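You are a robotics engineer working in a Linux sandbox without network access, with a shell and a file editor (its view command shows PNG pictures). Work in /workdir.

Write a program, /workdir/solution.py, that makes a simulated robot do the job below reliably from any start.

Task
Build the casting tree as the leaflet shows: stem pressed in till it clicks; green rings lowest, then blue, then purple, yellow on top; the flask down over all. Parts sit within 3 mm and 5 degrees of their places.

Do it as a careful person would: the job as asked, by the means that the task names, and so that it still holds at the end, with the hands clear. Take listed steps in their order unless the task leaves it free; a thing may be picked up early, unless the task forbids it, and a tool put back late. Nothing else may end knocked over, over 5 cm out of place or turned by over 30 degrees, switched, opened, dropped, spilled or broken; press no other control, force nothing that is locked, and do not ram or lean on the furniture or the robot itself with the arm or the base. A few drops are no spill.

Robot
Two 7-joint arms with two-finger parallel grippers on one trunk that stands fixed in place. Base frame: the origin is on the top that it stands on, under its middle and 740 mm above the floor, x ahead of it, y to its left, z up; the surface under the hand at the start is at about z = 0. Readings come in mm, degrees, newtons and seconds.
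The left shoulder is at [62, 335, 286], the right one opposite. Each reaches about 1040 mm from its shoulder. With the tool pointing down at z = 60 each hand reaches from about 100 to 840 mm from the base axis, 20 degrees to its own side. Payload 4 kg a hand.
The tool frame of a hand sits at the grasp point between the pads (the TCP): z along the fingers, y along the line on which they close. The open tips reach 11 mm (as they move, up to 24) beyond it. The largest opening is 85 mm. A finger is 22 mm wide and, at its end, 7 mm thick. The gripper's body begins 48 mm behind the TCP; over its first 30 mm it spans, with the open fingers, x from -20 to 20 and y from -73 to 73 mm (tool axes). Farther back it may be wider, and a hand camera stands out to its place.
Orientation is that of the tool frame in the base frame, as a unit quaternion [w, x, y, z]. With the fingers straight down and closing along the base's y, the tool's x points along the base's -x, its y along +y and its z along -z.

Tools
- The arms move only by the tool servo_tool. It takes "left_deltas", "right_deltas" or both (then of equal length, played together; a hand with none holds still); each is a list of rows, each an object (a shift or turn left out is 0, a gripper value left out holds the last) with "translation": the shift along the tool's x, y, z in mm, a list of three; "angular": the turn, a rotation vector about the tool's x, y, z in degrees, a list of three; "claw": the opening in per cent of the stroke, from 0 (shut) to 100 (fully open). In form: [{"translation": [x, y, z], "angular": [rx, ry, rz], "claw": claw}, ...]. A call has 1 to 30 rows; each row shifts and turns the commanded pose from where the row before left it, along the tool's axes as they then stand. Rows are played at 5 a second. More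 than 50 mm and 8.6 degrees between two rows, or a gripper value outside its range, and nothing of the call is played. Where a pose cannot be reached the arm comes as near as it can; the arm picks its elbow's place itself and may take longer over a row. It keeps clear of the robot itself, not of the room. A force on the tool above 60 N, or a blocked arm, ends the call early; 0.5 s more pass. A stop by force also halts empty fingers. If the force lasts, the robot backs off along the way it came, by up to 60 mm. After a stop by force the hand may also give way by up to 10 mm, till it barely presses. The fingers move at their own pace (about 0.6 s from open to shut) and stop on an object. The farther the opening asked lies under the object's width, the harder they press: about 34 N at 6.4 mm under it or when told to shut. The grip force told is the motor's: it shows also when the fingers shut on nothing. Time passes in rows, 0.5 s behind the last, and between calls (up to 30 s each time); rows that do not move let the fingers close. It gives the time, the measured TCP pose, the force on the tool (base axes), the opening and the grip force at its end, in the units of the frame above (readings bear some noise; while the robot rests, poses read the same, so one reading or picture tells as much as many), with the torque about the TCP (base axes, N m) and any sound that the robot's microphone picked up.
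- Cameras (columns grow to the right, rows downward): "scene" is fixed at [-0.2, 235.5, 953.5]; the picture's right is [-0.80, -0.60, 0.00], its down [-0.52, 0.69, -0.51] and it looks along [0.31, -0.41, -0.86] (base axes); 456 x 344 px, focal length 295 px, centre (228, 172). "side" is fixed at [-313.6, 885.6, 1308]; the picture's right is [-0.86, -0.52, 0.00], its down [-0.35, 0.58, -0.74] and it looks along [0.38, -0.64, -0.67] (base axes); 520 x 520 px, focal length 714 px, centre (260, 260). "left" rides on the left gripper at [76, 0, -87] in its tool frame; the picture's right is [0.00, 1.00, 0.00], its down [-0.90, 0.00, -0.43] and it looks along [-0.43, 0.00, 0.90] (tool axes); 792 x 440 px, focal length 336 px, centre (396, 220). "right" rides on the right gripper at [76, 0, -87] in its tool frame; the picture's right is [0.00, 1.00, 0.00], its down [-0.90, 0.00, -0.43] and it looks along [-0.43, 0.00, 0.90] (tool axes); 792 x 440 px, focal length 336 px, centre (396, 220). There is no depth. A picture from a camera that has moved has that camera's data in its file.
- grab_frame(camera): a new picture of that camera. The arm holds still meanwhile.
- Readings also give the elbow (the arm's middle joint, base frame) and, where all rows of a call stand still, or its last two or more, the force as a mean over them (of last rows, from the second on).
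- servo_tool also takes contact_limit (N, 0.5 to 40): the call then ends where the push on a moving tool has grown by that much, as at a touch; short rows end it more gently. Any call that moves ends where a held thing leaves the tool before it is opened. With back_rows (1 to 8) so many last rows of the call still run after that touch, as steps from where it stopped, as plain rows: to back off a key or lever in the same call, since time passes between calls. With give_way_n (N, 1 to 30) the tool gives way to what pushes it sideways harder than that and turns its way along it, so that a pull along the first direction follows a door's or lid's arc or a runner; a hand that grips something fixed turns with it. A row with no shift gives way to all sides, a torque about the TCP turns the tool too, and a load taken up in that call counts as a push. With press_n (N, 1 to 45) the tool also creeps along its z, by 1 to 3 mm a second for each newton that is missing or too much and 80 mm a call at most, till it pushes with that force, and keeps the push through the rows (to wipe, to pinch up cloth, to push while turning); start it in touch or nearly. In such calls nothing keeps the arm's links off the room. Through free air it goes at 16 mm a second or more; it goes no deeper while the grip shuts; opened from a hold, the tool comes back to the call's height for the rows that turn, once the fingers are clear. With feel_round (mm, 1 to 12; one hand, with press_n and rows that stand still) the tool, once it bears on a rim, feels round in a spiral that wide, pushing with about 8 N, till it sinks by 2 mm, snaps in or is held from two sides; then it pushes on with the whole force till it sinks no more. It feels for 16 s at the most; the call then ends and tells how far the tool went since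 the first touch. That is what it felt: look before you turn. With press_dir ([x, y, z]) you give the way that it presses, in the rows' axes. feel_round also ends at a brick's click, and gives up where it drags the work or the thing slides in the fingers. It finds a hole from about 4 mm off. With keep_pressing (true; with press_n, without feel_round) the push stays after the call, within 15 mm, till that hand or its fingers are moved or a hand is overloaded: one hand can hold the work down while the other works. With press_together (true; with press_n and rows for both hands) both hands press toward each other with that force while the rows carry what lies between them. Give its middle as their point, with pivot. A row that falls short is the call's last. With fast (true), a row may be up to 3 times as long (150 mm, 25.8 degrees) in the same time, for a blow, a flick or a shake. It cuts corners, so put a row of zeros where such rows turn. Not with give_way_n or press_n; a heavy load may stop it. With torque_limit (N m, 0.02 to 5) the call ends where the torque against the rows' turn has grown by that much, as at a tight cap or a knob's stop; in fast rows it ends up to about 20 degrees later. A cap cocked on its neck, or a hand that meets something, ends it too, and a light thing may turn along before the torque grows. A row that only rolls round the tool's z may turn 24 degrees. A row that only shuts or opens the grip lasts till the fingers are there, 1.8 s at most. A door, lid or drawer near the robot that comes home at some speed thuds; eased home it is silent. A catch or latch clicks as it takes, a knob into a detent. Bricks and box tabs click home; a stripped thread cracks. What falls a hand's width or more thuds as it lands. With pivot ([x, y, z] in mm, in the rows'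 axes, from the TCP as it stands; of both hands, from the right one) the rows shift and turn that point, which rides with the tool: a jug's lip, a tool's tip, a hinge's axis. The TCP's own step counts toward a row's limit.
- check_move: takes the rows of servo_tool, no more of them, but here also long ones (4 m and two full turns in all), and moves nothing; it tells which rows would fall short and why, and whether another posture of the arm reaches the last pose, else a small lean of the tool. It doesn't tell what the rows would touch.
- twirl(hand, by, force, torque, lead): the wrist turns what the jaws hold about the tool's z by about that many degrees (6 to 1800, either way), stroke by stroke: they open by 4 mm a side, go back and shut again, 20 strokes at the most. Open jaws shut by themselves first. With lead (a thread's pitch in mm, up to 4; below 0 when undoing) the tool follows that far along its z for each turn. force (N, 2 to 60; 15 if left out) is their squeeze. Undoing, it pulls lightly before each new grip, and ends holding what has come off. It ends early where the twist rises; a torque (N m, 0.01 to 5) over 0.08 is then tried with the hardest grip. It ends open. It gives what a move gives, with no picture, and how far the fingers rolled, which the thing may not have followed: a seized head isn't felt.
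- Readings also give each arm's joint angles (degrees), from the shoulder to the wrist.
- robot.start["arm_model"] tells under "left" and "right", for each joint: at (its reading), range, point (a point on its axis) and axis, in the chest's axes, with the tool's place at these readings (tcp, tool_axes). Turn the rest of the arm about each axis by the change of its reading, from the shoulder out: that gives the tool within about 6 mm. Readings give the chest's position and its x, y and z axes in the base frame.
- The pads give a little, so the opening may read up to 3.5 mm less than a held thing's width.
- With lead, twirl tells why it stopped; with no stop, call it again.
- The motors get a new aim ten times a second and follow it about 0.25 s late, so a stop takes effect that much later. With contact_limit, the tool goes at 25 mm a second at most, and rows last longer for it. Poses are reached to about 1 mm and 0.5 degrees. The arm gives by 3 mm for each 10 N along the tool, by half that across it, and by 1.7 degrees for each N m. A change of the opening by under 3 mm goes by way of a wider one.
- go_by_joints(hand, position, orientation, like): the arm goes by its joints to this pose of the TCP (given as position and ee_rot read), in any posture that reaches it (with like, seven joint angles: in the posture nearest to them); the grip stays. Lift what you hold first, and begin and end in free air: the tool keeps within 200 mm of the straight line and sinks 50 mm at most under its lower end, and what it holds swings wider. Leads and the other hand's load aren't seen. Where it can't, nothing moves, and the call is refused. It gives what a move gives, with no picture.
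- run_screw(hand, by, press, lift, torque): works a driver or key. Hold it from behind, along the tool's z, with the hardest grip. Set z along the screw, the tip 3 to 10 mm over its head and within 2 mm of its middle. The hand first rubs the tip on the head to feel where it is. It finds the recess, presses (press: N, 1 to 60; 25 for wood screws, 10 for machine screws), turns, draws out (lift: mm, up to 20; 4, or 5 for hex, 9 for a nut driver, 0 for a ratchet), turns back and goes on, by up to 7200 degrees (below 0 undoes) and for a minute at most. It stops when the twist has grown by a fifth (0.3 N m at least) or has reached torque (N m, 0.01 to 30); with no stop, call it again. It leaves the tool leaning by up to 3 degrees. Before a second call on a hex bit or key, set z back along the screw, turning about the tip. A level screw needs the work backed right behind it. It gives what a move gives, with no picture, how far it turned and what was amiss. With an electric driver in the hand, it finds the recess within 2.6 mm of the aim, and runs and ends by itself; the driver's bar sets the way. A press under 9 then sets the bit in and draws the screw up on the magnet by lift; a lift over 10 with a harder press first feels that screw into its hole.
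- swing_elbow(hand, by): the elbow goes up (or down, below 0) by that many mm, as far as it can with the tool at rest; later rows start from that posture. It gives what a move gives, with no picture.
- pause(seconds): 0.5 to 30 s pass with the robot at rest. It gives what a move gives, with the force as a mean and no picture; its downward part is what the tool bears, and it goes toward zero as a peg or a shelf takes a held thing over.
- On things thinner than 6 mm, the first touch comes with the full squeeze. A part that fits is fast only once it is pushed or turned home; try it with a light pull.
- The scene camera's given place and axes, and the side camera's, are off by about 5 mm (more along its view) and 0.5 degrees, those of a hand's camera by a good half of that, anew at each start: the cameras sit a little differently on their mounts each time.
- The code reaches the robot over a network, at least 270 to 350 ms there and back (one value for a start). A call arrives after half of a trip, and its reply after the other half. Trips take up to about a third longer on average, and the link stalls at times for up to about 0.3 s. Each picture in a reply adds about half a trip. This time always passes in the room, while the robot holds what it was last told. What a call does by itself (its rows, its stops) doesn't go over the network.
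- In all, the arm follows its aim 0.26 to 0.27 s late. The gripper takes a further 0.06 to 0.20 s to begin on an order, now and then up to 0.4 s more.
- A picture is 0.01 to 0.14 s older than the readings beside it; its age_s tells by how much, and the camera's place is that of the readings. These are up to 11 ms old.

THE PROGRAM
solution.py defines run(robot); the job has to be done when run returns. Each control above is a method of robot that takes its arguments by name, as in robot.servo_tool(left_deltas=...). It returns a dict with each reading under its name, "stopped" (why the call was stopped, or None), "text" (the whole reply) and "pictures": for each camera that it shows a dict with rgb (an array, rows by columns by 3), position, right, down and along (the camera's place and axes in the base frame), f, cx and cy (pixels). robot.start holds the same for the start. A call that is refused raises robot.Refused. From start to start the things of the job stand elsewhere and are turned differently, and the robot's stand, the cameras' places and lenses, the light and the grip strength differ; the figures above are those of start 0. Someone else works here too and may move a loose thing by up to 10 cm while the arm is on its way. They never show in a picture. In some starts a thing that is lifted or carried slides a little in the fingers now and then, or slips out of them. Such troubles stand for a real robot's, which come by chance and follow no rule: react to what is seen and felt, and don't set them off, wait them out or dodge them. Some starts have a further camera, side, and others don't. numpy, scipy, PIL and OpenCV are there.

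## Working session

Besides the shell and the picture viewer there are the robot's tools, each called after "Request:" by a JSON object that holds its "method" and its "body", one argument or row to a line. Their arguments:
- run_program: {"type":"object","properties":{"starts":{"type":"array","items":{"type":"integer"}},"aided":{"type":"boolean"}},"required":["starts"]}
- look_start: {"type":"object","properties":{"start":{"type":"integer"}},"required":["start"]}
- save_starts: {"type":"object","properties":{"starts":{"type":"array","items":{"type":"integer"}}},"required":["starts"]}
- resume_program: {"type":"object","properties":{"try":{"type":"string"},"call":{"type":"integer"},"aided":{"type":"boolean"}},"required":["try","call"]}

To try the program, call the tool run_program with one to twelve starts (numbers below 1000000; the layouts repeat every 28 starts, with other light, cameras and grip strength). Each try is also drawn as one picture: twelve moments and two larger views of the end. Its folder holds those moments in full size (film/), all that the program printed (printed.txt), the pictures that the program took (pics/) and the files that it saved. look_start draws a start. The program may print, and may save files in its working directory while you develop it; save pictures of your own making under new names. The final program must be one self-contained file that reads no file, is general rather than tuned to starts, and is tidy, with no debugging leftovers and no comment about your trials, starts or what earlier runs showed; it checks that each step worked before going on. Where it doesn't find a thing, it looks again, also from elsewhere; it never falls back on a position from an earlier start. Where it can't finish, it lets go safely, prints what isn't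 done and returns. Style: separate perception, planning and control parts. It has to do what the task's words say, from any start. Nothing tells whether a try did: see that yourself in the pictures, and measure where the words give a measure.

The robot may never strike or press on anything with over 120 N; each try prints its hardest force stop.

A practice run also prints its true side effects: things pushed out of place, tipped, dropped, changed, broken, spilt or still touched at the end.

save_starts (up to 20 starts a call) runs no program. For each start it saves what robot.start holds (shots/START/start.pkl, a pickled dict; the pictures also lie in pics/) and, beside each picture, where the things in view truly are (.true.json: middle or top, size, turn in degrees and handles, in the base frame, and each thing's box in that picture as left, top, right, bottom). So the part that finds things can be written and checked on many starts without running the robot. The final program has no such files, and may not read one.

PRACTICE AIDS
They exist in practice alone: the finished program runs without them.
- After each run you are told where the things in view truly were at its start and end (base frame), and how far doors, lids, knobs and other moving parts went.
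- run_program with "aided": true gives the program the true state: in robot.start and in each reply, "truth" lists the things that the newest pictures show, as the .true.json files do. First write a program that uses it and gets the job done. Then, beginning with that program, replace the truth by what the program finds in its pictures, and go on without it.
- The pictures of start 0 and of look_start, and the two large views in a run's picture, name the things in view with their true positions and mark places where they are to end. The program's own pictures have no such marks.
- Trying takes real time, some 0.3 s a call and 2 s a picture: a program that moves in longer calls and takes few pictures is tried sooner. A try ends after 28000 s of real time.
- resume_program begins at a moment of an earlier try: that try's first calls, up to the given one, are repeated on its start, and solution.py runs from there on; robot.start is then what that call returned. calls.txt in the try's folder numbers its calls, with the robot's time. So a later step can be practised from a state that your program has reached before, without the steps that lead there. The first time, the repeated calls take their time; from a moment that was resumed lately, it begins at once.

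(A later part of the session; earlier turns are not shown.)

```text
right [-13.  -4. -12. 105.  -1.  79.  83.] [38.] [ 33.4  -5.7  30.2 106.2   3.   78.8  78. ] [-2.   1.1 -0.6] 29.6
right [-39.  10.   9.  82.  -1.  88. -42.] [29.] [  0.2  14.   61.3  83.4 -12.3  89.6 -29.8] [-1.2  0.7  0.5] 36.2
left [  26.    5.   18.   97.   -1.   79. -103.] [38.] [  29.5    4.9   21.7   96.7   -1.8   78.7 -102.3] [ 1.5 -0.2 -1. ] 39.0
left [ 26.  16.  11.  82.  -3.  82. -64.] [35.] [ 29.8  16.5  17.2  82.1  -5.   82.  -62.7] [ 0.5 -0.7  0.6] 42.1
left [ 32.  20.   7.  77.   4.  71. -27.] [46.] [ 31.9  19.9   7.1  76.7   3.6  70.9 -26.5] [0.3 0.1 0.1] 45.3
left [ 51.  14.   8.  86.  -5.  84. -42.] [33.] [ 44.5  13.7  -0.3  85.9  -2.7  83.1 -44.4] [-1.   0.1 -1.6] 48.4
left [43. 15.  0. 84. -1. 71.  7.] [46.] [37.4 15.5 -7.7 84.2  1.1 70.4  5.3] [ 0.   0.2 -0.1] 51.6
left [ 14.   0. -10. 101.   0.  79.  57.] [38.] [ 2.000e+01 -1.000e-01 -4.700e+00  1.014e+02 -2.000e-01  7.870e+01
  5.720e+01] [-2.5 -0.2  0.6] 54.5

start 11: the program ran to its end; ended at 65 s after 28 calls; force stops 0; side effects: none; picture: runs/013_start11/film.png
truly, at the start (base frame, mm): signet ring pattern middle [112.0, 119.0, 26.0], turned -64.0 degrees; signet ring pattern middle [126.0, 79.0, 26.0], turned -76.0 degrees; signet ring pattern middle [139.0, 39.0, 26.0], turned -68.0 degrees; signet ring pattern middle [153.0, -1.0, 26.0], turned -80.0 degrees; plain band pattern middle [156.0, 133.0, 25.0], turned -64.0 degrees; plain band pattern middle [169.0, 94.0, 25.0], turned -76.0 degrees; plain band pattern middle [183.0, 54.0, 25.0], turned -68.0 degrees; plain band pattern middle [196.0, 14.0, 25.0], turned -80.0 degrees; claw ring pattern middle [226.0, -199.0, 26.0], turned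 -80.0 degrees; claw ring pattern middle [229.0, -241.0, 26.0], turned -92.0 degrees; claw ring pattern middle [231.0, -283.0, 26.0], turned -84.0 degrees; claw ring pattern middle [234.0, -325.0, 26.0], turned -96.0 degrees; crest ring pattern middle [479.0, -53.0, 4.0], turned -166.0 degrees; casting flask middle [410.0, -185.0, 76.0], turned -13.0 degrees; wax stem middle [216.0, -76.0, 58.0], turned 161.0 degrees; stem rest middle [419.0, 100.0, 9.0], turned -90.0 degrees
truly, at the end (base frame, mm): signet ring pattern middle [112.0, 119.0, 26.0], turned -64.0 degrees; signet ring pattern middle [126.0, 79.0, 26.0], turned -76.0 degrees; signet ring pattern middle [139.0, 39.0, 26.0], turned -68.0 degrees; signet ring pattern middle [153.0, -1.0, 26.0], turned -80.0 degrees; plain band pattern middle [156.0, 133.0, 25.0], turned -64.0 degrees; plain band pattern middle [169.0, 94.0, 25.0], turned -76.0 degrees; plain band pattern middle [183.0, 54.0, 25.0], turned -68.0 degrees; plain band pattern middle [196.0, 14.0, 25.0], turned -80.0 degrees; claw ring pattern middle [226.0, -199.0, 26.0], turned -80.0 degrees; claw ring pattern middle [229.0, -241.0, 26.0], turned -92.0 degrees; claw ring pattern middle [231.0, -283.0, 26.0], turned -84.0 degrees; claw ring pattern middle [234.0, -325.0, 26.0], turned -96.0 degrees; crest ring pattern middle [479.0, -53.0, 4.0], turned -166.0 degrees; casting flask middle [410.0, -185.0, 76.0], turned -13.0 degrees; wax stem middle [216.0, -76.0, 58.0], turned 161.0 degrees; stem rest middle [419.0, 100.0, 9.0], turned -90.0 degrees
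left [-24.   1.  10.  92.  -0.  87. -56.] [30.] [-27.5   1.3   6.7  91.7  -0.2  87.1 -55.9] [-0.8  0.4  0.6] 10.7
right [  2.   5.  15.  96.  -1.  79. -81.] [38.] [-24.1   5.7 -13.8  95.5   1.5  78.8 -84.7] [0.3 0.3 0.3] 21.5
right [  7.  14.   9.  86.  -2.  81. -48.] [36.] [-19.6  15.4 -25.8  85.2   6.7  80.6 -56.5] [ 0.2  0.  -1.1] 24.7
right [ 14.  14.   4.  85.   2.  67. -11.] [50.] [-14.8  17.1 -35.2  84.3  15.2  68.5 -22.2] [-0.9 -0.6 -0.3] 28.1
right [ 34.   3.   6.  98.  -2.  82. -28.] [35.] [ -7.3   5.4 -39.1  97.4   1.3  81.5 -31.9] [ 0.7  0.4 -1.2] 31.3
right [23.  5. -5. 97. -4. 69. 23.] [48.] [-14.4   8.4 -47.8  96.    3.6  68.5  16.5] [-0.6 -0.2  0.4] 34.7
right [-13.  -4. -12. 105.  -1.  79.  83.] [38.] [-35.7  -3.8 -32.6 104.3  -2.3  79.   85.3] [-1.4  1.6  0.1] 38.0
right [-39.  10.   9.  82.  -2.  88. -42.] [29.] [-48.4  10.3  -2.5  81.6   0.4  88.1 -44. ] [-0.7 -0.8 -0.3] 44.8
left [  26.    5.   18.   97.   -2.   79. -103.] [38.] [  -1.2    5.6  -12.3   95.5    1.2   79.2 -106.1] [-0.3 -0.5  0.5] 47.6
left [ 26.  16.  11.  82.  -3.  82. -64.] [35.] [  0.9  18.1 -23.1  81.2   6.9  82.2 -73.9] [0.1 0.4 0.5] 50.8
left [ 32.  20.   6.  77.   4.  71. -27.] [46.] [  7.2  22.8 -31.2  75.6  20.4  73.6 -39.2] [-0.7  0.1  2. ] 54.2
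left [ 51.  14.   8.  86.  -5.  84. -42.] [33.] [ 17.2  17.5 -37.6  84.3   7.4  84.2 -54.7] [0.4 1.3 0.7] 57.4
left [43. 15.  0. 84. -1. 71.  7.] [46.] [ 10.6  21.4 -47.8  83.   17.5  72.8  -9. ] [0.9 0.9 0.2] 60.8
left [ 14.   0. -10. 101.   0.  79.  57.] [38.] [-30.4   2.4 -56.2 100.3   2.1  78.2  55.9] [ 0.6  1.5 -1.2] 64.0

start 12: the program ran to its end; ended at 61 s after 28 calls; force stops 0; side effects: none; picture: runs/013_start12/film.png
truly, at the start (base frame, mm): signet ring pattern middle [243.0, 82.0, 26.0], turned -73.0 degrees; signet ring pattern middle [250.0, 41.0, 26.0], turned -85.0 degrees; signet ring pattern middle [257.0, -1.0, 26.0], turned -77.0 degrees; signet ring pattern middle [264.0, -42.0, 26.0], turned -89.0 degrees; plain band pattern middle [289.0, 90.0, 25.0], turned -73.0 degrees; plain band pattern middle [296.0, 48.0, 25.0], turned -85.0 degrees; plain band pattern middle [303.0, 7.0, 25.0], turned -77.0 degrees; plain band pattern middle [310.0, -34.0, 25.0], turned -89.0 degrees; claw ring pattern middle [371.0, -300.0, 26.0], turned -112.0 degrees; claw ring pattern middle [350.0, -336.0, 26.0], turned -124.0 degrees; claw ring pattern middle [329.0, -373.0, 26.0], turned -116.0 degrees; claw ring pattern middle [309.0, -409.0, 26.0], turned -128.0 degrees; crest ring pattern middle [446.0, -202.0, 4.0], turned 57.0 degrees; casting flask middle [551.0, -449.0, 76.0], turned -11.0 degrees; wax stem middle [255.0, -110.0, 58.0], turned -67.0 degrees; drilled block middle [360.0, -366.0, 8.0], turned -119.0 degrees
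truly, at the end (base frame, mm): signet ring pattern middle [243.0, 82.0, 26.0], turned -73.0 degrees; signet ring pattern middle [250.0, 41.0, 26.0], turned -85.0 degrees; signet ring pattern middle [257.0, -1.0, 26.0], turned -77.0 degrees; signet ring pattern middle [264.0, -42.0, 26.0], turned -89.0 degrees; plain band pattern middle [289.0, 90.0, 25.0], turned -73.0 degrees; plain band pattern middle [296.0, 48.0, 25.0], turned -85.0 degrees; plain band pattern middle [303.0, 7.0, 25.0], turned -77.0 degrees; plain band pattern middle [310.0, -34.0, 25.0], turned -89.0 degrees; claw ring pattern middle [371.0, -300.0, 26.0], turned -112.0 degrees; claw ring pattern middle [350.0, -336.0, 26.0], turned -124.0 degrees; claw ring pattern middle [329.0, -373.0, 26.0], turned -116.0 degrees; claw ring pattern middle [309.0, -409.0, 26.0], turned -128.0 degrees; crest ring pattern middle [446.0, -202.0, 4.0], turned 57.0 degrees; casting flask middle [551.0, -449.0, 76.0], turned -11.0 degrees; wax stem middle [255.0, -110.0, 58.0], turned -67.0 degrees; window frame middle [389.0, 295.0, 6.0], turned -90.0 degrees
left [-24.   1.  10.  92.  -0.  87. -56.] [30.] [ -3.4   0.9  31.3  92.2  -0.6  87.  -55.1] [ 1.5 -0.2  0.4] 10.2
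right [  2.   5.  15.  96.  -1.  79. -81.] [38.] [-35.1   6.5 -26.   95.    2.8  79.2 -86.5] [-0.8 -0.3  0.6] 20.9
right [  7.  14.   9.  86.  -2.  81. -48.] [36.] [-27.6  17.5 -37.6  84.3  10.6  81.9 -60.5] [ 0.2 -0.2  0.3] 23.9
right [ 14.  14.   4.  85.   2.  67. -11.] [50.] [-23.4  20.1 -49.3  83.5  21.8  70.7 -27.5] [-1.  -0.9  1.9] 27.0
right [ 34.   3.   6.  98.  -2.  82. -28.] [35.] [-20.8   8.  -55.5  96.7   4.2  82.  -35.2] [ 1.7  0.1 -0.6] 30.1
right [23.  5. -5. 97. -4. 69. 23.] [48.] [-27.1  13.  -66.2  95.7  10.3  69.2   9.6] [-0.9  0.2 -0.6] 33.3
right [-13.  -4. -12. 105.  -1.  79.  83.] [38.] [ -85.5   16.3 -102.3  103.1   16.1   80.9   62. ] [ 5.1 -0.6 -1.4] 36.3
right [-39.  10.   9.  82.  -2.  88. -42.] [29.] [-79.8  14.1 -44.   81.    9.6  88.5 -53.6] [-1.1  0.3 -0.2] 42.9
left [  26.    5.   18.   97.   -2.   79. -103.] [38.] [  19.8    4.9   10.8   96.2   -0.9   78.8 -103.5] [ 1.6 -1.6  0.2] 45.6
left [ 26.  16.  11.  82.  -3.  82. -64.] [35.] [ 23.4  16.3   8.6  82.2  -2.4  81.8 -65. ] [ 0.1  1.4 -0.4] 48.6
left [ 32.  20.   7.  77.   4.  71. -27.] [46.] [ 26.8  20.1  -1.1  76.5   7.3  71.2 -29.5] [-1.2 -2.1 -1. ] 51.8
left [ 51.  14.   8.  86.  -5.  84. -42.] [33.] [ 38.6  14.2  -8.   85.5  -0.8  83.1 -46. ] [ 0.  -0.1 -1.8] 54.9
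left [43. 15.  0. 84. -1. 71.  7.] [46.] [ 32.   15.7 -15.2  84.5   3.6  70.3   2.7] [-1.9  1.6 -1.1] 58.0
left [ 14.   0. -10. 101.   0.  79.  57.] [38.] [ 12.8   0.9 -11.7 100.5   0.   78.5  57.6] [ 3.9 -0.9  0. ] 60.8

start 18: the program ran to its end; ended at 63 s after 28 calls; force stops 0; side effects: none; picture: runs/013_start18/film.png
truly, at the start (base frame, mm): signet ring pattern middle [191.0, 193.0, 26.0], turned -81.0 degrees; signet ring pattern middle [193.0, 151.0, 26.0], turned -93.0 degrees; signet ring pattern middle [195.0, 109.0, 26.0], turned -85.0 degrees; signet ring pattern middle [196.0, 67.0, 26.0], turned -97.0 degrees; plain band pattern middle [237.0, 195.0, 25.0], turned -81.0 degrees; plain band pattern middle [239.0, 153.0, 25.0], turned -93.0 degrees; plain band pattern middle [241.0, 111.0, 25.0], turned -85.0 degrees; plain band pattern middle [242.0, 69.0, 25.0], turned -97.0 degrees; claw ring pattern middle [155.0, -159.0, 26.0], turned -61.0 degrees; claw ring pattern middle [171.0, -198.0, 26.0], turned -73.0 degrees; claw ring pattern middle [188.0, -237.0, 26.0], turned -65.0 degrees; claw ring pattern middle [204.0, -276.0, 26.0], turned -77.0 degrees; crest ring pattern middle [325.0, 25.0, 4.0], turned -62.0 degrees; casting flask middle [337.0, -398.0, 76.0], turned -77.0 degrees; wax stem middle [109.0, 2.0, 58.0], turned -56.0 degrees; casting tree leaflet middle [497.0, -54.0, 133.0], turned -91.0 degrees
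truly, at the end (base frame, mm): signet ring pattern middle [191.0, 193.0, 26.0], turned -81.0 degrees; signet ring pattern middle [193.0, 151.0, 26.0], turned -93.0 degrees; signet ring pattern middle [195.0, 109.0, 26.0], turned -85.0 degrees; signet ring pattern middle [196.0, 67.0, 26.0], turned -97.0 degrees; plain band pattern middle [237.0, 195.0, 25.0], turned -81.0 degrees; plain band pattern middle [239.0, 153.0, 25.0], turned -93.0 degrees; plain band pattern middle [241.0, 111.0, 25.0], turned -85.0 degrees; plain band pattern middle [242.0, 69.0, 25.0], turned -97.0 degrees; claw ring pattern middle [155.0, -159.0, 26.0], turned -61.0 degrees; claw ring pattern middle [171.0, -198.0, 26.0], turned -73.0 degrees; claw ring pattern middle [188.0, -237.0, 26.0], turned -65.0 degrees; claw ring pattern middle [204.0, -276.0, 26.0], turned -77.0 degrees; crest ring pattern middle [325.0, 25.0, 4.0], turned -62.0 degrees; casting flask middle [337.0, -398.0, 76.0], turned -77.0 degrees; wax stem middle [109.0, 2.0, 58.0], turned -56.0 degrees; stem rest middle [319.0, 100.0, 9.0], turned -90.0 degrees
left [-24.   1.  10.  92.  -0.  87. -56.] [30.] [-20.9   1.2  13.3  91.9  -0.1  87.1 -55.8] [-0.1  0.2 -0.1] 10.5
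right [  2.   5.  15.  96.  -1.  79. -82.] [38.] [  6.5   4.9  20.4  96.6  -1.7  78.6 -80.9] [-0.1 -1.  -1. ] 21.0
right [  7.  14.   9.  86.  -2.  81. -48.] [36.] [  9.1  13.4  11.9  86.2  -2.6  80.5 -47.1] [-0.7  0.4 -1.2] 24.1
right [ 14.  14.   4.  85.   2.  67. -11.] [50.] [ 12.1  14.    1.7  84.9   2.2  67.6 -11.3] [-1.2 -0.9  0.5] 27.5
right [ 34.   3.   6.  98.  -2.  82. -28.] [35.] [ 23.1   3.2  -6.1  98.4  -1.4  81.8 -29.2] [-2.  -0.3 -0.8] 30.7
right [23.  5. -4. 97. -4. 69. 23.] [48.] [19.5  5.1 -8.4 97.1 -3.3 68.4 23.2] [-0.7 -1.2 -0.7] 34.0
right [-13.  -4. -12. 105.  -1.  79.  83.] [38.] [  3.9  -4.3   4.3 105.5   0.2  78.8  82.3] [-2.1 -1.8  0. ] 37.0
right [-39.  10.   9.  82.  -2.  88. -42.] [29.] [-17.1  10.9  36.7  82.9  -6.5  88.3 -36.3] [ 0.1  0.4 -0.7] 43.8
left [  26.    5.   18.   97.   -2.   79. -103.] [38.] [   4.1    5.3   -6.3   95.7    0.5   79.  -105.3] [ 0.4 -0.6  0.1] 46.6
left [ 26.  16.  11.  82.  -3.  82. -64.] [35.] [  7.9  17.3 -13.4  81.3   4.   82.  -71.2] [ 0.3  0.  -0.7] 49.7
left [ 32.  20.   6.  77.   4.  71. -27.] [46.] [ 11.7  21.7 -24.   76.1  17.3  72.5 -36.9] [-0.8  0.3  0.9] 53.0
left [ 51.  14.   8.  86.  -5.  84. -42.] [33.] [ 23.1  16.3 -29.1  84.6   4.8  83.6 -52.1] [ 0.9  0.5 -0.9] 56.1
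left [43. 15.  0. 84. -1. 71.  7.] [46.] [ 15.4  19.3 -39.5  83.3  13.3  71.7  -5.5] [-0.1  0.1  0.7] 59.5
left [ 14.   0. -10. 101.   0.  79.  57.] [38.] [-16.6   1.7 -41.5 100.3   1.1  78.4  56.6] [ 2.3  1.7 -0.7] 62.5

start 23: the program ran to its end; ended at 56 s after 27 calls; force stops 0; side effects: none; picture: runs/013_start23/film.png
truly, at the start (base frame, mm): signet ring pattern middle [159.0, 291.0, 26.0], turned -90.0 degrees; signet ring pattern middle [154.0, 249.0, 26.0], turned -102.0 degrees; signet ring pattern middle [149.0, 208.0, 26.0], turned -94.0 degrees; signet ring pattern middle [144.0, 166.0, 26.0], turned -106.0 degrees; plain band pattern middle [199.0, 244.0, 25.0], turned -102.0 degrees; plain band pattern middle [194.0, 202.0, 25.0], turned -94.0 degrees; plain band pattern middle [189.0, 160.0, 25.0], turned -106.0 degrees; claw ring pattern middle [274.0, -175.0, 26.0], turned -74.0 degrees; claw ring pattern middle [280.0, -217.0, 26.0], turned -86.0 degrees; claw ring pattern middle [286.0, -258.0, 26.0], turned -78.0 degrees; claw ring pattern middle [293.0, -300.0, 26.0], turned -90.0 degrees; crest ring pattern middle [161.0, -47.0, 4.0], turned -162.0 degrees; casting flask middle [496.0, -352.0, 76.0], turned 162.0 degrees; wax stem middle [292.0, 123.0, 58.0], turned 25.0 degrees; casting tree leaflet middle [538.0, -47.0, 133.0], turned -85.0 degrees; stem rest middle [369.0, 150.0, 9.0], turned -90.0 degrees
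truly, at the end (base frame, mm): signet ring pattern middle [159.0, 291.0, 26.0], turned -90.0 degrees; signet ring pattern middle [154.0, 249.0, 26.0], turned -102.0 degrees; signet ring pattern middle [149.0, 208.0, 26.0], turned -94.0 degrees; signet ring pattern middle [144.0, 166.0, 26.0], turned -106.0 degrees; plain band pattern middle [204.0, 286.0, 25.0], turned -90.0 degrees; plain band pattern middle [199.0, 244.0, 25.0], turned -102.0 degrees; plain band pattern middle [194.0, 202.0, 25.0], turned -94.0 degrees; plain band pattern middle [189.0, 160.0, 25.0], turned -106.0 degrees; claw ring pattern middle [274.0, -175.0, 26.0], turned -74.0 degrees; claw ring pattern middle [280.0, -217.0, 26.0], turned -86.0 degrees; claw ring pattern middle [286.0, -258.0, 26.0], turned -78.0 degrees; claw ring pattern middle [293.0, -300.0, 26.0], turned -90.0 degrees; crest ring pattern middle [161.0, -47.0, 4.0], turned -162.0 degrees; casting flask middle [496.0, -352.0, 76.0], turned 162.0 degrees; wax stem middle [292.0, 123.0, 58.0], turned 25.0 degrees; stem rest middle [369.0, 150.0, 9.0], turned -90.0 degrees
truly, parts that move: mailer left lid wing turns from 90 (shut) to 0 (open) degrees: 0 at the start, 0 to 0 on the way, 0 at the end
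left [-24.   1.  10.  92.  -0.  87. -56.] [30.] [-10.4   0.9  24.1  92.4  -0.4  86.8 -55.4] [ 0.3 -0.3 -1. ] 4.0
right [  2.   5.  15.  96.  -1.  79. -81.] [38.] [ 31.7   5.8  48.7  96.8  -4.2  79.3 -77.3] [0.6 0.1 1.2] 14.6
right [  7.  14.   9.  86.  -2.  81. -48.] [36.] [ 30.3  15.4  41.   86.5 -10.2  82.  -38.8] [-1.1 -0.5  0.2] 17.8
right [ 14.  14.   4.  85.   2.  67. -11.] [50.] [32.6 14.6 28.6 85.4 -6.  67.8 -3.9] [0.  0.4 0.9] 21.0
right [ 34.   3.   6.  98.  -2.  82. -28.] [35.] [ 46.2   2.9  18.8  98.6  -2.8  82.2 -26.9] [-0.3  0.   0.4] 24.1
right [23.  5. -4. 97. -4. 69. 23.] [48.] [41.7  4.6 16.  97.3 -5.9 69.1 26. ] [0.1 0.1 1.4] 27.4
right [-13.  -4. -12. 105.  -1.  79.  83.] [38.] [ 33.7  -5.7  30.5 106.    3.1  78.8  78.1] [-0.7  0.2  0.5] 30.3
right [-39.  10.   9.  82.  -1.  88. -42.] [29.] [  0.3  14.8  62.4  83.  -13.   90.1 -28.7] [-1.  -0.5  0.1] 36.9
left [  26.    5.   18.   97.   -2.   79. -103.] [38.] [  13.2    4.8    3.8   96.3   -0.4   78.8 -104.1] [-0.2 -0.1  0.2] 39.7
left [ 26.  16.  11.  82.  -3.  82. -64.] [35.] [ 15.3  16.5  -3.4  81.8   1.1  81.5 -68.6] [ 0.  -1.7 -0.4] 42.7
left [ 32.  20.   7.  77.   4.  71. -27.] [46.] [ 19.3  20.8 -12.2  76.2  12.1  71.6 -33.2] [ 0.3 -0.6 -0.8] 46.1
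left [ 51.  14.   8.  86.  -5.  84. -42.] [33.] [ 30.8  15.1 -18.3  84.8   1.7  83.7 -48.9] [ 0.9  0.8 -0.2] 49.2
left [43. 15.  0. 84. -1. 71.  7.] [46.] [ 24.5  17.2 -25.8  83.7   7.6  70.9  -0.6] [-0.3 -0.2 -0.3] 52.5
left [ 14.   0. -10. 101.   0.  79.  57.] [38.] [  2.3   1.  -22.8 100.3   0.5  78.8  56.9] [ 1.  -0.9  1. ] 55.4

start 25: the program ran to its end; ended at 64 s after 28 calls; force stops 0; side effects: none; picture: runs/013_start25/film.png
truly, at the start (base frame, mm): signet ring pattern middle [217.0, 132.0, 26.0], turned -93.0 degrees; signet ring pattern middle [210.0, 91.0, 26.0], turned -105.0 degrees; signet ring pattern middle [203.0, 50.0, 26.0], turned -97.0 degrees; signet ring pattern middle [196.0, 8.0, 26.0], turned -109.0 degrees; plain band pattern middle [262.0, 124.0, 25.0], turned -93.0 degrees; plain band pattern middle [255.0, 83.0, 25.0], turned -105.0 degrees; plain band pattern middle [248.0, 42.0, 25.0], turned -97.0 degrees; plain band pattern middle [241.0, 0.0, 25.0], turned -109.0 degrees; crest ring pattern middle [444.0, -195.0, 4.0], turned -117.0 degrees; casting flask middle [446.0, -291.0, 76.0], turned 83.0 degrees; wax stem middle [461.0, -100.0, 58.0], turned 170.0 degrees; stem rest middle [419.0, 100.0, 9.0], turned -90.0 degrees; casting tree leaflet middle [623.0, -6.0, 133.0], turned -90.0 degrees; drilled block middle [229.0, 66.0, 8.0], turned -100.0 degrees; window frame middle [389.0, 395.0, 6.0], turned -90.0 degrees; thumb nut middle [484.0, 415.0, 8.0], turned 90.0 degrees
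truly, at the end (base frame, mm): signet ring pattern middle [217.0, 132.0, 26.0], turned -93.0 degrees; signet ring pattern middle [210.0, 91.0, 26.0], turned -105.0 degrees; signet ring pattern middle [203.0, 50.0, 26.0], turned -97.0 degrees; signet ring pattern middle [196.0, 8.0, 26.0], turned -109.0 degrees; plain band pattern middle [262.0, 124.0, 25.0], turned -93.0 degrees; plain band pattern middle [255.0, 83.0, 25.0], turned -105.0 degrees; plain band pattern middle [248.0, 42.0, 25.0], turned -97.0 degrees; plain band pattern middle [241.0, 0.0, 25.0], turned -109.0 degrees; claw ring pattern middle [141.0, -132.0, 26.0], turned -63.0 degrees; claw ring pattern middle [155.0, -171.0, 26.0], turned -75.0 degrees; claw ring pattern middle [170.0, -211.0, 26.0], turned -67.0 degrees; claw ring pattern middle [184.0, -250.0, 26.0], turned -79.0 degrees; crest ring pattern middle [444.0, -195.0, 4.0], turned -117.0 degrees; casting flask middle [446.0, -291.0, 76.0], turned 83.0 degrees; wax stem middle [461.0, -100.0, 58.0], turned 170.0 degrees; stem rest middle [419.0, 100.0, 9.0], turned -90.0 degrees
left [-24.   1.  10.  92.  -0.  87. -56.] [30.] [-14.    0.8  20.4  92.1  -0.2  86.9 -55.4] [0.  0.1 1.5] 10.6
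right [  2.   5.  15.  96.  -1.  79. -81.] [38.] [-19.3   5.7  -8.3  95.5   0.9  79.1 -84.2] [-0.4 -0.4 -0.3] 21.1
right [  7.  14.   9.  86.  -2.  81. -47.] [36.] [-15.7  14.9 -20.4  85.    5.1  81.  -55.1] [-0.5  0.  -0.4] 24.3
right [ 14.  14.   4.  85.   2.  67. -11.] [50.] [-11.   16.4 -29.9  84.2  13.1  68.3 -20.4] [-0.3 -0.7  0.2] 27.6
right [ 34.   3.   6.  98.  -2.  82. -28.] [35.] [ -3.1   4.9 -34.2  96.9   0.8  82.5 -31.1] [ 0.1 -1.5  2.5] 30.9
right [23.  5. -5. 97. -4. 69. 23.] [48.] [-10.1   7.6 -42.3  96.2   2.   68.6  17.8] [-1.7 -1.1 -0.1] 34.3
right [-13.  -4. -12. 105.  -1.  79.  83.] [38.] [-29.7  -3.6 -26.6 104.6  -1.7  78.6  85.4] [-0.3 -2.3 -0.9] 37.5
right [-39.  10.   9.  82.  -2.  88. -42.] [29.] [-44.1  10.2   3.1  81.9  -0.9  88.  -42.9] [-0.2 -0.7 -0.7] 44.3
left [  26.    5.   18.   97.   -2.   79. -103.] [38.] [ 9.900e+00  4.900e+00  2.000e-01  9.600e+01 -1.000e-01  7.910e+01
 -1.046e+02] [-0.1  0.5  1.4] 47.1
left [ 26.  16.  11.  82.  -3.  82. -64.] [35.] [ 12.6  16.6  -6.9  81.7   2.1  81.9 -69.4] [-1.6 -0.6  0.2] 50.3
left [ 32.  20.   7.  77.   4.  71. -27.] [46.] [ 17.1  20.9 -15.7  76.   13.5  72.  -34.1] [-0.6 -1.2  1.3] 53.7
left [ 51.  14.   8.  86.  -5.  84. -42.] [33.] [ 28.3  15.2 -21.4  84.9   2.4  83.5 -49.4] [1.2 1.4 0.3] 56.8
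left [43. 15.  0. 84. -1. 71.  7.] [46.] [ 22.2  17.4 -29.1  84.1   8.8  70.6  -1.6] [-0.7  0.3 -1.3] 60.1
left [ 14.   0. -10. 101.   0.  79.  57.] [38.] [ -1.1   0.6 -25.8 100.6   0.4  78.7  57.1] [0.1 1.  1.4] 63.2

start 27: the program ran to its end; ended at 57 s after 27 calls; force stops 0; side effects: none; picture: runs/013_start27/film.png
truly, at the start (base frame, mm): signet ring pattern middle [215.0, 342.0, 26.0], turned -95.0 degrees; signet ring pattern middle [206.0, 301.0, 26.0], turned -107.0 degrees; signet ring pattern middle [197.0, 260.0, 26.0], turned -99.0 degrees; signet ring pattern middle [189.0, 219.0, 26.0], turned -111.0 degrees; plain band pattern middle [260.0, 332.0, 25.0], turned -95.0 degrees; plain band pattern middle [251.0, 291.0, 25.0], turned -107.0 degrees; plain band pattern middle [242.0, 250.0, 25.0], turned -99.0 degrees; plain band pattern middle [233.0, 209.0, 25.0], turned -111.0 degrees; claw ring pattern middle [207.0, -29.0, 26.0], turned -74.0 degrees; claw ring pattern middle [213.0, -70.0, 26.0], turned -86.0 degrees; claw ring pattern middle [219.0, -112.0, 26.0], turned -78.0 degrees; claw ring pattern middle [226.0, -153.0, 26.0], turned -90.0 degrees; crest ring pattern middle [162.0, -260.0, 4.0], turned 110.0 degrees; casting flask middle [438.0, -111.0, 76.0], turned -111.0 degrees; wax stem middle [231.0, 114.0, 58.0], turned -141.0 degrees; thumb nut middle [484.0, 590.0, 8.0], turned 90.0 degrees
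truly, at the end (base frame, mm): signet ring pattern middle [215.0, 342.0, 26.0], turned -95.0 degrees; signet ring pattern middle [206.0, 301.0, 26.0], turned -107.0 degrees; signet ring pattern middle [197.0, 260.0, 26.0], turned -99.0 degrees; signet ring pattern middle [189.0, 219.0, 26.0], turned -111.0 degrees; plain band pattern middle [260.0, 332.0, 25.0], turned -95.0 degrees; plain band pattern middle [251.0, 291.0, 25.0], turned -107.0 degrees; plain band pattern middle [242.0, 250.0, 25.0], turned -99.0 degrees; plain band pattern middle [233.0, 209.0, 25.0], turned -111.0 degrees; claw ring pattern middle [207.0, -29.0, 26.0], turned -74.0 degrees; claw ring pattern middle [213.0, -70.0, 26.0], turned -86.0 degrees; claw ring pattern middle [219.0, -112.0, 26.0], turned -78.0 degrees; claw ring pattern middle [226.0, -153.0, 26.0], turned -90.0 degrees; crest ring pattern middle [162.0, -260.0, 4.0], turned 110.0 degrees; casting flask middle [438.0, -111.0, 76.0], turned -111.0 degrees; wax stem middle [231.0, 114.0, 58.0], turned -141.0 degrees; stem rest middle [419.0, 200.0, 9.0], turned -90.0 degrees
left [-24.   1.  10.  92.  -0.  87. -56.] [30.] [ -9.9   0.6  24.4  92.5  -0.2  86.7 -55.9] [ 0.2 -0.3  0.4] 4.1
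right [  2.   5.  15.  96.  -1.  79. -82.] [38.] [ 39.9   6.7  58.8  97.2  -5.8  79.4 -75.1] [ 0.1 -0.2  0.3] 14.7
right [  7.  14.   9.  86.  -2.  81. -48.] [36.] [ 34.1  16.3  46.5  86.7 -11.8  82.2 -37.4] [-0.4  0.2 -0.9] 17.8
right [ 14.  14.   4.  85.   2.  67. -11.] [50.] [37.5 15.2 35.5 85.7 -8.4 68.  -2.1] [-0.6 -0.5  0.4] 21.2
right [ 34.   3.   6.  98.  -2.  82. -28.] [35.] [ 52.4   3.   25.3  98.5  -3.   82.2 -26.6] [1.2 0.3 0.8] 24.4
right [23.  5. -4. 97. -4. 69. 23.] [48.] [47.4  5.  22.1 97.5 -6.3 69.  26.4] [ 0.8  0.2 -1. ] 27.8
right [-13.  -4. -12. 105.  -1.  79.  83.] [38.] [ 40.5  -6.5  36.6 106.2   4.1  78.9  77.1] [-1.3 -1.8  0.5] 30.8
right [-39.  10.   8.  82.  -1.  88. -42.] [29.] [  4.   16.3  68.4  83.3 -15.1  90.5 -26.5] [0.5 0.8 0.2] 37.6
left [  26.    5.   18.   97.   -1.   79. -103.] [38.] [  13.4    4.8    4.2   96.4   -0.5   79.  -104.2] [-1.8  0.5 -0.6] 40.4
left [ 26.  16.  11.  82.  -3.  82. -64.] [35.] [ 15.4  16.4  -3.   81.7   0.9  81.7 -68.5] [-0.3 -0.8  0.9] 43.6
left [ 32.  20.   6.  77.   4.  71. -27.] [46.] [ 19.2  20.7 -12.1  76.2  11.7  71.7 -32.4] [-0.1 -0.1 -0.2] 46.9
left [ 51.  14.   8.  86.  -5.  84. -42.] [33.] [ 31.2  15.  -18.1  85.    1.6  83.3 -49. ] [-0.3 -0.4 -0.9] 50.1
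left [43. 15.  0. 84. -1. 71.  7.] [46.] [ 24.7  17.  -25.5  83.7   7.4  71.1  -0.5] [-1.   1.2  0.2] 53.4
left [ 14.   0. -10. 101.   0.  79.  57.] [38.] [  2.9   1.  -22.3 100.6   0.3  78.3  56.7] [ 1.4 -2.7 -0.8] 56.5
```

```bash
ls /workdir/runs
```

```text
002_start1
004_start0
005_start0
006_start0
007_start0
008_start0
009_start0
010_start0
011_start0
012_start0
013_start10
013_start11
013_start12
013_start18
013_start2
013_start23
013_start25
013_start27
013_start3
013_start6
013_start7
013_start8
```

```bash
cd /workdir; ls; ls src dev runs; wc -l src/*; cat src/1_geometry.py src/2_models.py
```

```text
dev
pics
runs
shots
solution.py
src
start0
tools_list.py
v
dev:
am0.py
ba.py
cal0.py
chk.py
e1.py
e2.py
e3.py
e4.py
e5.py
e6.py
e7.py
e8.py
e9.py
fbase.py
fit0.py
fpad.py
fring.py
fstem.py
fstem2.py
geo.py
hand.py
lib0.py
lib1.py
lib2.py
lib3.py
top.py
view.py

runs:
002_start1
004_start0
005_start0
006_start0
007_start0
008_start0
009_start0
010_start0
011_start0
012_start0
013_start10
013_start11
013_start12
013_start18
013_start2
013_start23
013_start25
013_start27
013_start3
013_start6
013_start7
013_start8

src:
1_geometry.py
2_models.py
3a_camera.py
4a_kin.py
5_control.py
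t_survey.py
   93 src/1_geometry.py
  152 src/2_models.py
   25 src/3a_camera.py
   65 src/4a_kin.py
  105 src/5_control.py
   22 src/t_survey.py
  462 total
"""Builds the casting tree: stem, green, blue and purple rings, the yellow ring, then the flask.

Units are millimetres, degrees and newtons. The parts of this file: geometry, models of the things
and of the hand, perception, planning, control, and the job that uses them.
"""
import itertools
from collections import namedtuple

import cv2
import numpy as np
from scipy import ndimage
from scipy.optimize import least_squares
from scipy.spatial import cKDTree
from scipy.spatial.transform import Rotation


# ======================================================================================
# Geometry
# ======================================================================================

EAST, NORTH, UP = np.eye(3)


def unit(v):
    v = np.asarray(v, float)
    return v / np.linalg.norm(v, axis=-1, keepdims=True)


def turn(vector):
    """Rotation matrix (or matrices) of a rotation vector in degrees."""
    return Rotation.from_rotvec(np.radians(vector)).as_matrix()


def turn_vector(matrix):
    return np.degrees(Rotation.from_matrix(matrix).as_rotvec())


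def angle_between(a, b):
    return float(np.degrees(np.arccos(np.clip(unit(a) @ unit(b), -1, 1))))


def heading(direction):
    return float(np.degrees(np.arctan2(direction[1], direction[0])))


class Pose:
    """A rigid placement; calling it maps points from its own frame to the outer one."""

    def __init__(self, p=(0, 0, 0), R=np.eye(3)):
        self.p, self.R = np.array(p, float), np.array(R, float)

    def __call__(self, points):
        return np.asarray(points) @ self.R.T + self.p

    def __matmul__(self, other):
        return Pose(self(other.p), self.R @ other.R)

    @property
    def axis(self):
        return self.R[:, 2]

    def inverse(self):
        return Pose(-self.p @ self.R, self.R.T)

    def shifted(self, step):
        """Moved by a step in the outer frame."""
        return Pose(self.p + step, self.R)

    def nudged(self, change):
        """Moved and turned by six numbers in its own frame."""
        return self @ Pose(change[:3], turn(change[3:]))

    def offset_to(self, other):
        """The six numbers that nudge this pose onto the other."""
        return np.r_[(other.p - self.p) @ self.R, turn_vector(self.R.T @ other.R)]

    def apart(self, other):
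        offset = self.offset_to(other)
        return np.linalg.norm(offset[:3]), np.linalg.norm(offset[3:])

    def toward(self, other, share):
        return self.nudged(self.offset_to(other) * share)


def spun(yaw, p=(0, 0, 0)):
    return Pose(p, turn(UP * yaw))


def pointing_down(p, yaw, lean=0.0):
    """A tool pose with the fingers down; a positive lean makes the camera look more steeply."""
    return Pose(p, turn(UP * yaw) @ np.diag([-1.0, 1.0, -1.0]) @ turn(NORTH * lean))


# ======================================================================================
# Models of the things and of the hand
# ======================================================================================

class Shape:
    """A union of convex pieces, each spanned by two cross-sections of equally many points."""

    def __init__(self, pieces, spacing=1.6):
        self.pieces = pieces
        self.corners = np.concatenate(pieces)
        skin = []
        for piece in pieces:
            a, b = np.split(piece, 2)
            steps = int(np.linalg.norm(b - a, axis=1).max() / spacing) + 2
            skin.append(np.linspace(a, b, steps).reshape(-1, 3))
        skin = np.concatenate(skin)
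        self.skin = skin[np.unique(np.round(skin / spacing), axis=0, return_index=True)[1]]
        self.middle = self.skin.mean(0)
        self.radius = np.linalg.norm(self.skin - self.middle, axis=1).max()


def circle(radius, z, count=32):
    angles = np.arange(count) * 2 * np.pi / count
    return np.c_[radius * np.cos(angles), radius * np.sin(angles), np.full(count, z)]


def cone(z0, r0, z1, r1, count=32):
    return np.r_[circle(r0, z0, count), circle(r1, z1, count)]


def box(xs, ys, zs):
    return np.array([[x, y, z] for z in zs for x in xs for y in ys], float)


# A ring's frame: origin in the middle of the band, the peg along -z, the finger hole along y.
RING_BORE = 9.5
PEG_TIP = 31.0
RACK_TOP = 15.0
RACKED_HEIGHT = 35.0


def ring_shape(thick, wide, bevel, swell=(1, 1), head=None):
    """thick and wide give the band at the peg and at the top; swell says how late it grows."""
    angles = np.linspace(0, 2 * np.pi, 33)
    height = (1 + np.cos(angles)) / 2
    outer = RING_BORE + thick[0] + (thick[1] - thick[0]) * height ** swell[0]
    half = (wide[0] + (wide[1] - wide[0]) * height ** swell[1]) / 2
    inner = np.full_like(outer, RING_BORE)
    r = np.stack([inner, inner + bevel, outer - bevel, outer] * 2, 1)
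    y = np.stack([half - bevel, half, half, half - bevel], 1)
    y = np.c_[y, -y]
    sections = np.stack([r * np.sin(angles)[:, None], y, r * np.cos(angles)[:, None]], -1)
    pieces = [np.r_[a, b] for a, b in zip(sections, sections[1:])]
    pieces.append(cone(-PEG_TIP, 1.9, 0.3 - outer[16], 1.9, 16))
    if head:
        pieces.append(cone(outer[0] - 0.5, head[0], head[2], head[1], 16))
    return Shape(pieces)


# The stem's frame: origin in the middle of the grip on its top tube, x along a side of its foot.
STEM_FOOT = -109.5
STEM_TOP = 6.4
SOCKET_LEAN = 41.0
SOCKET_DEPTH = 11.0
TIERS = {"green": (-69.2, 45), "blue": (-42.3, 0), "purple": (-15.3, 45)}


def socket_mouths(colour):
    """Poses of the mouths for one colour in the stem's frame: z out of the hole, x level."""
    if colour == "yellow":
        return [Pose(UP * STEM_TOP)]
    height, first = TIERS[colour]
    mouth = Pose([0, -15.85, height], turn(EAST * SOCKET_LEAN))
    return [spun(first + yaw) @ mouth for yaw in (0, 90, 180, 270)]


def stem_shape():
    profile = [(-93.4, 11.7), (-85.3, 6.45), (-12.0, 6.45), (-6.2, 4.9)]
    pieces = [cone(*a, *b) for a, b in zip(profile, profile[1:])]
    pieces += [cone(-6.2, 4.54, STEM_TOP, 4.54), box((-4.9, 4.9), (-4.9, 4.9), (STEM_FOOT, -93.4))]
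    pieces += [mouth(cone(-17, 4.5, 0, 4.5, 24)) for tier in TIERS for mouth in socket_mouths(tier)]
    return Shape(pieces, 2.4)


# The base's frame: origin on the table under its middle, the two tabs along y.
BASE_FLOOR, BASE_LIP, BASE_RADIUS = 34.0, 46.0, 58.0
STEM_SEAT = 38.0 - STEM_FOOT
STEM_HOLE_DEPTH = 16.0

# The flask's frame: origin in the middle of its upper rim.
FLASK_RADIUS, FLASK_HEIGHT = 50.2, 152.0

SHAPES = {
    "green": ring_shape((1.69, 4.76), (4.71, 10.72), 0.85, (4.28, 3.98)),
    "blue": ring_shape((1.9, 1.75), (6.8, 6.9), 0.53),
    "purple": ring_shape((1.5, 1.65), (3.6, 3.6), 0.25, head=(2.53, 3.43, 13.6)),
    "yellow": ring_shape((1.7, 4.7), (4.7, 14.0), 0.85, (4.2, 4.0)),
    "stem": stem_shape(),
    "base": Shape([cone(26.5, BASE_RADIUS, BASE_LIP, BASE_RADIUS, 96), cone(0, 50, 26.5, 50, 96),
                   cone(BASE_FLOOR, 51.6, BASE_LIP, 54, 96), cone(BASE_FLOOR, 51, BASE_FLOOR, 21, 96),
                   cone(BASE_FLOOR, 21, 54, 12.3)]
                  + [box((-12, 12), (y, y + 4), (0, 4)) for y in (-68, -64, -60, -56, 52, 56, 60, 64)], 3),
    "flask": Shape([cone(-FLASK_HEIGHT, 51, 0, 51, 96)], 3),
}

# The hand, in the tool frame.
CAMERA_MOUNT = Pose([76, 0, -87], np.c_[NORTH, unit([-0.9032, 0, -0.4292]), unit([-0.4292, 0, 0.9032])])
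STROKE = 85.0
PAD_HALF_WIDTH = 11.0


def fingertip(gap):
    """How far the fingers reach beyond the tool's origin at this opening."""
    return 24.3 - 13.0 * ((gap / 2 - 4) / 38.7) ** 2


def pad_shape(gap):
    """The two pads with their rounded corners."""
    tip, arc = fingertip(gap), np.radians(np.linspace(0, 90, 5))
    face = [(side * (5.94 + 5.06 * np.cos(a)), tip - 5.06 + 5.06 * np.sin(a)) for side in (1, -1) for a in arc]
    face += [(PAD_HALF_WIDTH, tip - 37.5), (-PAD_HALF_WIDTH, tip - 37.5)]
    return Shape([np.array([[x, side * y, z] for y in (gap / 2, gap / 2 + 6.44) for x, z in face])
                  for side in (1, -1)], 20)


def finger_blocks(gap):
    """Convex blocks that enclose the fingers, for masking them in pictures."""
    half, tip = gap / 2, fingertip(gap)
    finger = [box((-11, 11), (half, half + 7), (tip - 38, tip)),
              box((-9, 9), (half, half + 14), (tip - 44, tip - 5)),
              np.r_[box((-18, 18), (half + 1, half + 32), (tip - 56, tip - 41)),
                    box((-19, 19), (half / 3, 75), (-66, -64))]]
    return finger + [block * [1, -1, 1] for block in finger]


def hand_balls(gap):
    """Balls (x, y, z, radius) that enclose the hand; all but the pads' include a margin."""
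    half, tip = gap / 2, fingertip(gap)
    finger = [(x, half + 3.3, tip - back, 3.6) for x in (-7.4, 0, 7.4) for back in (3.6, 10, 17, 24, 32)]
    finger += [(x, half + 8, tip - back, 5.5) for x in (-4, 4) for back in (11, 20, 29, 37)]
    finger += [(x, half + out, tip - 48, 10) for x in (-6, 6) for out in (10, 22)]
    for share in (0.3, 0.65, 1.0):
        z = tip - 48 - share * (38 + gap / 12)
        finger += [(x, half + 22 + share * (29 - 0.66 * half), z, 13) for x in (-7, 7)]
        finger += [(x, half + 10 + share * (2 - half), z, 12) for x in (-10, 10)]
    body = [(0, y, -78, 24) for y in (-26, 0, 26)] + [(0, 0, z, 44) for z in (-125, -160, -200, -240, -280)]
    body += [(x, y, -108, 14) for x, y, _ in circle(28, 0, 8)]
    body += [(-45, y, z, 17) for y in (-9, 9) for z in (-91, -112)]
    body += [(81, 0, -99, 25), (55, 0, -116, 14)] + [(62, y, -153, 26) for y in (-28, 0, 28)]
    return np.array(finger + [(x, -y, z, r) for x, y, z, r in finger] + body, float)
```

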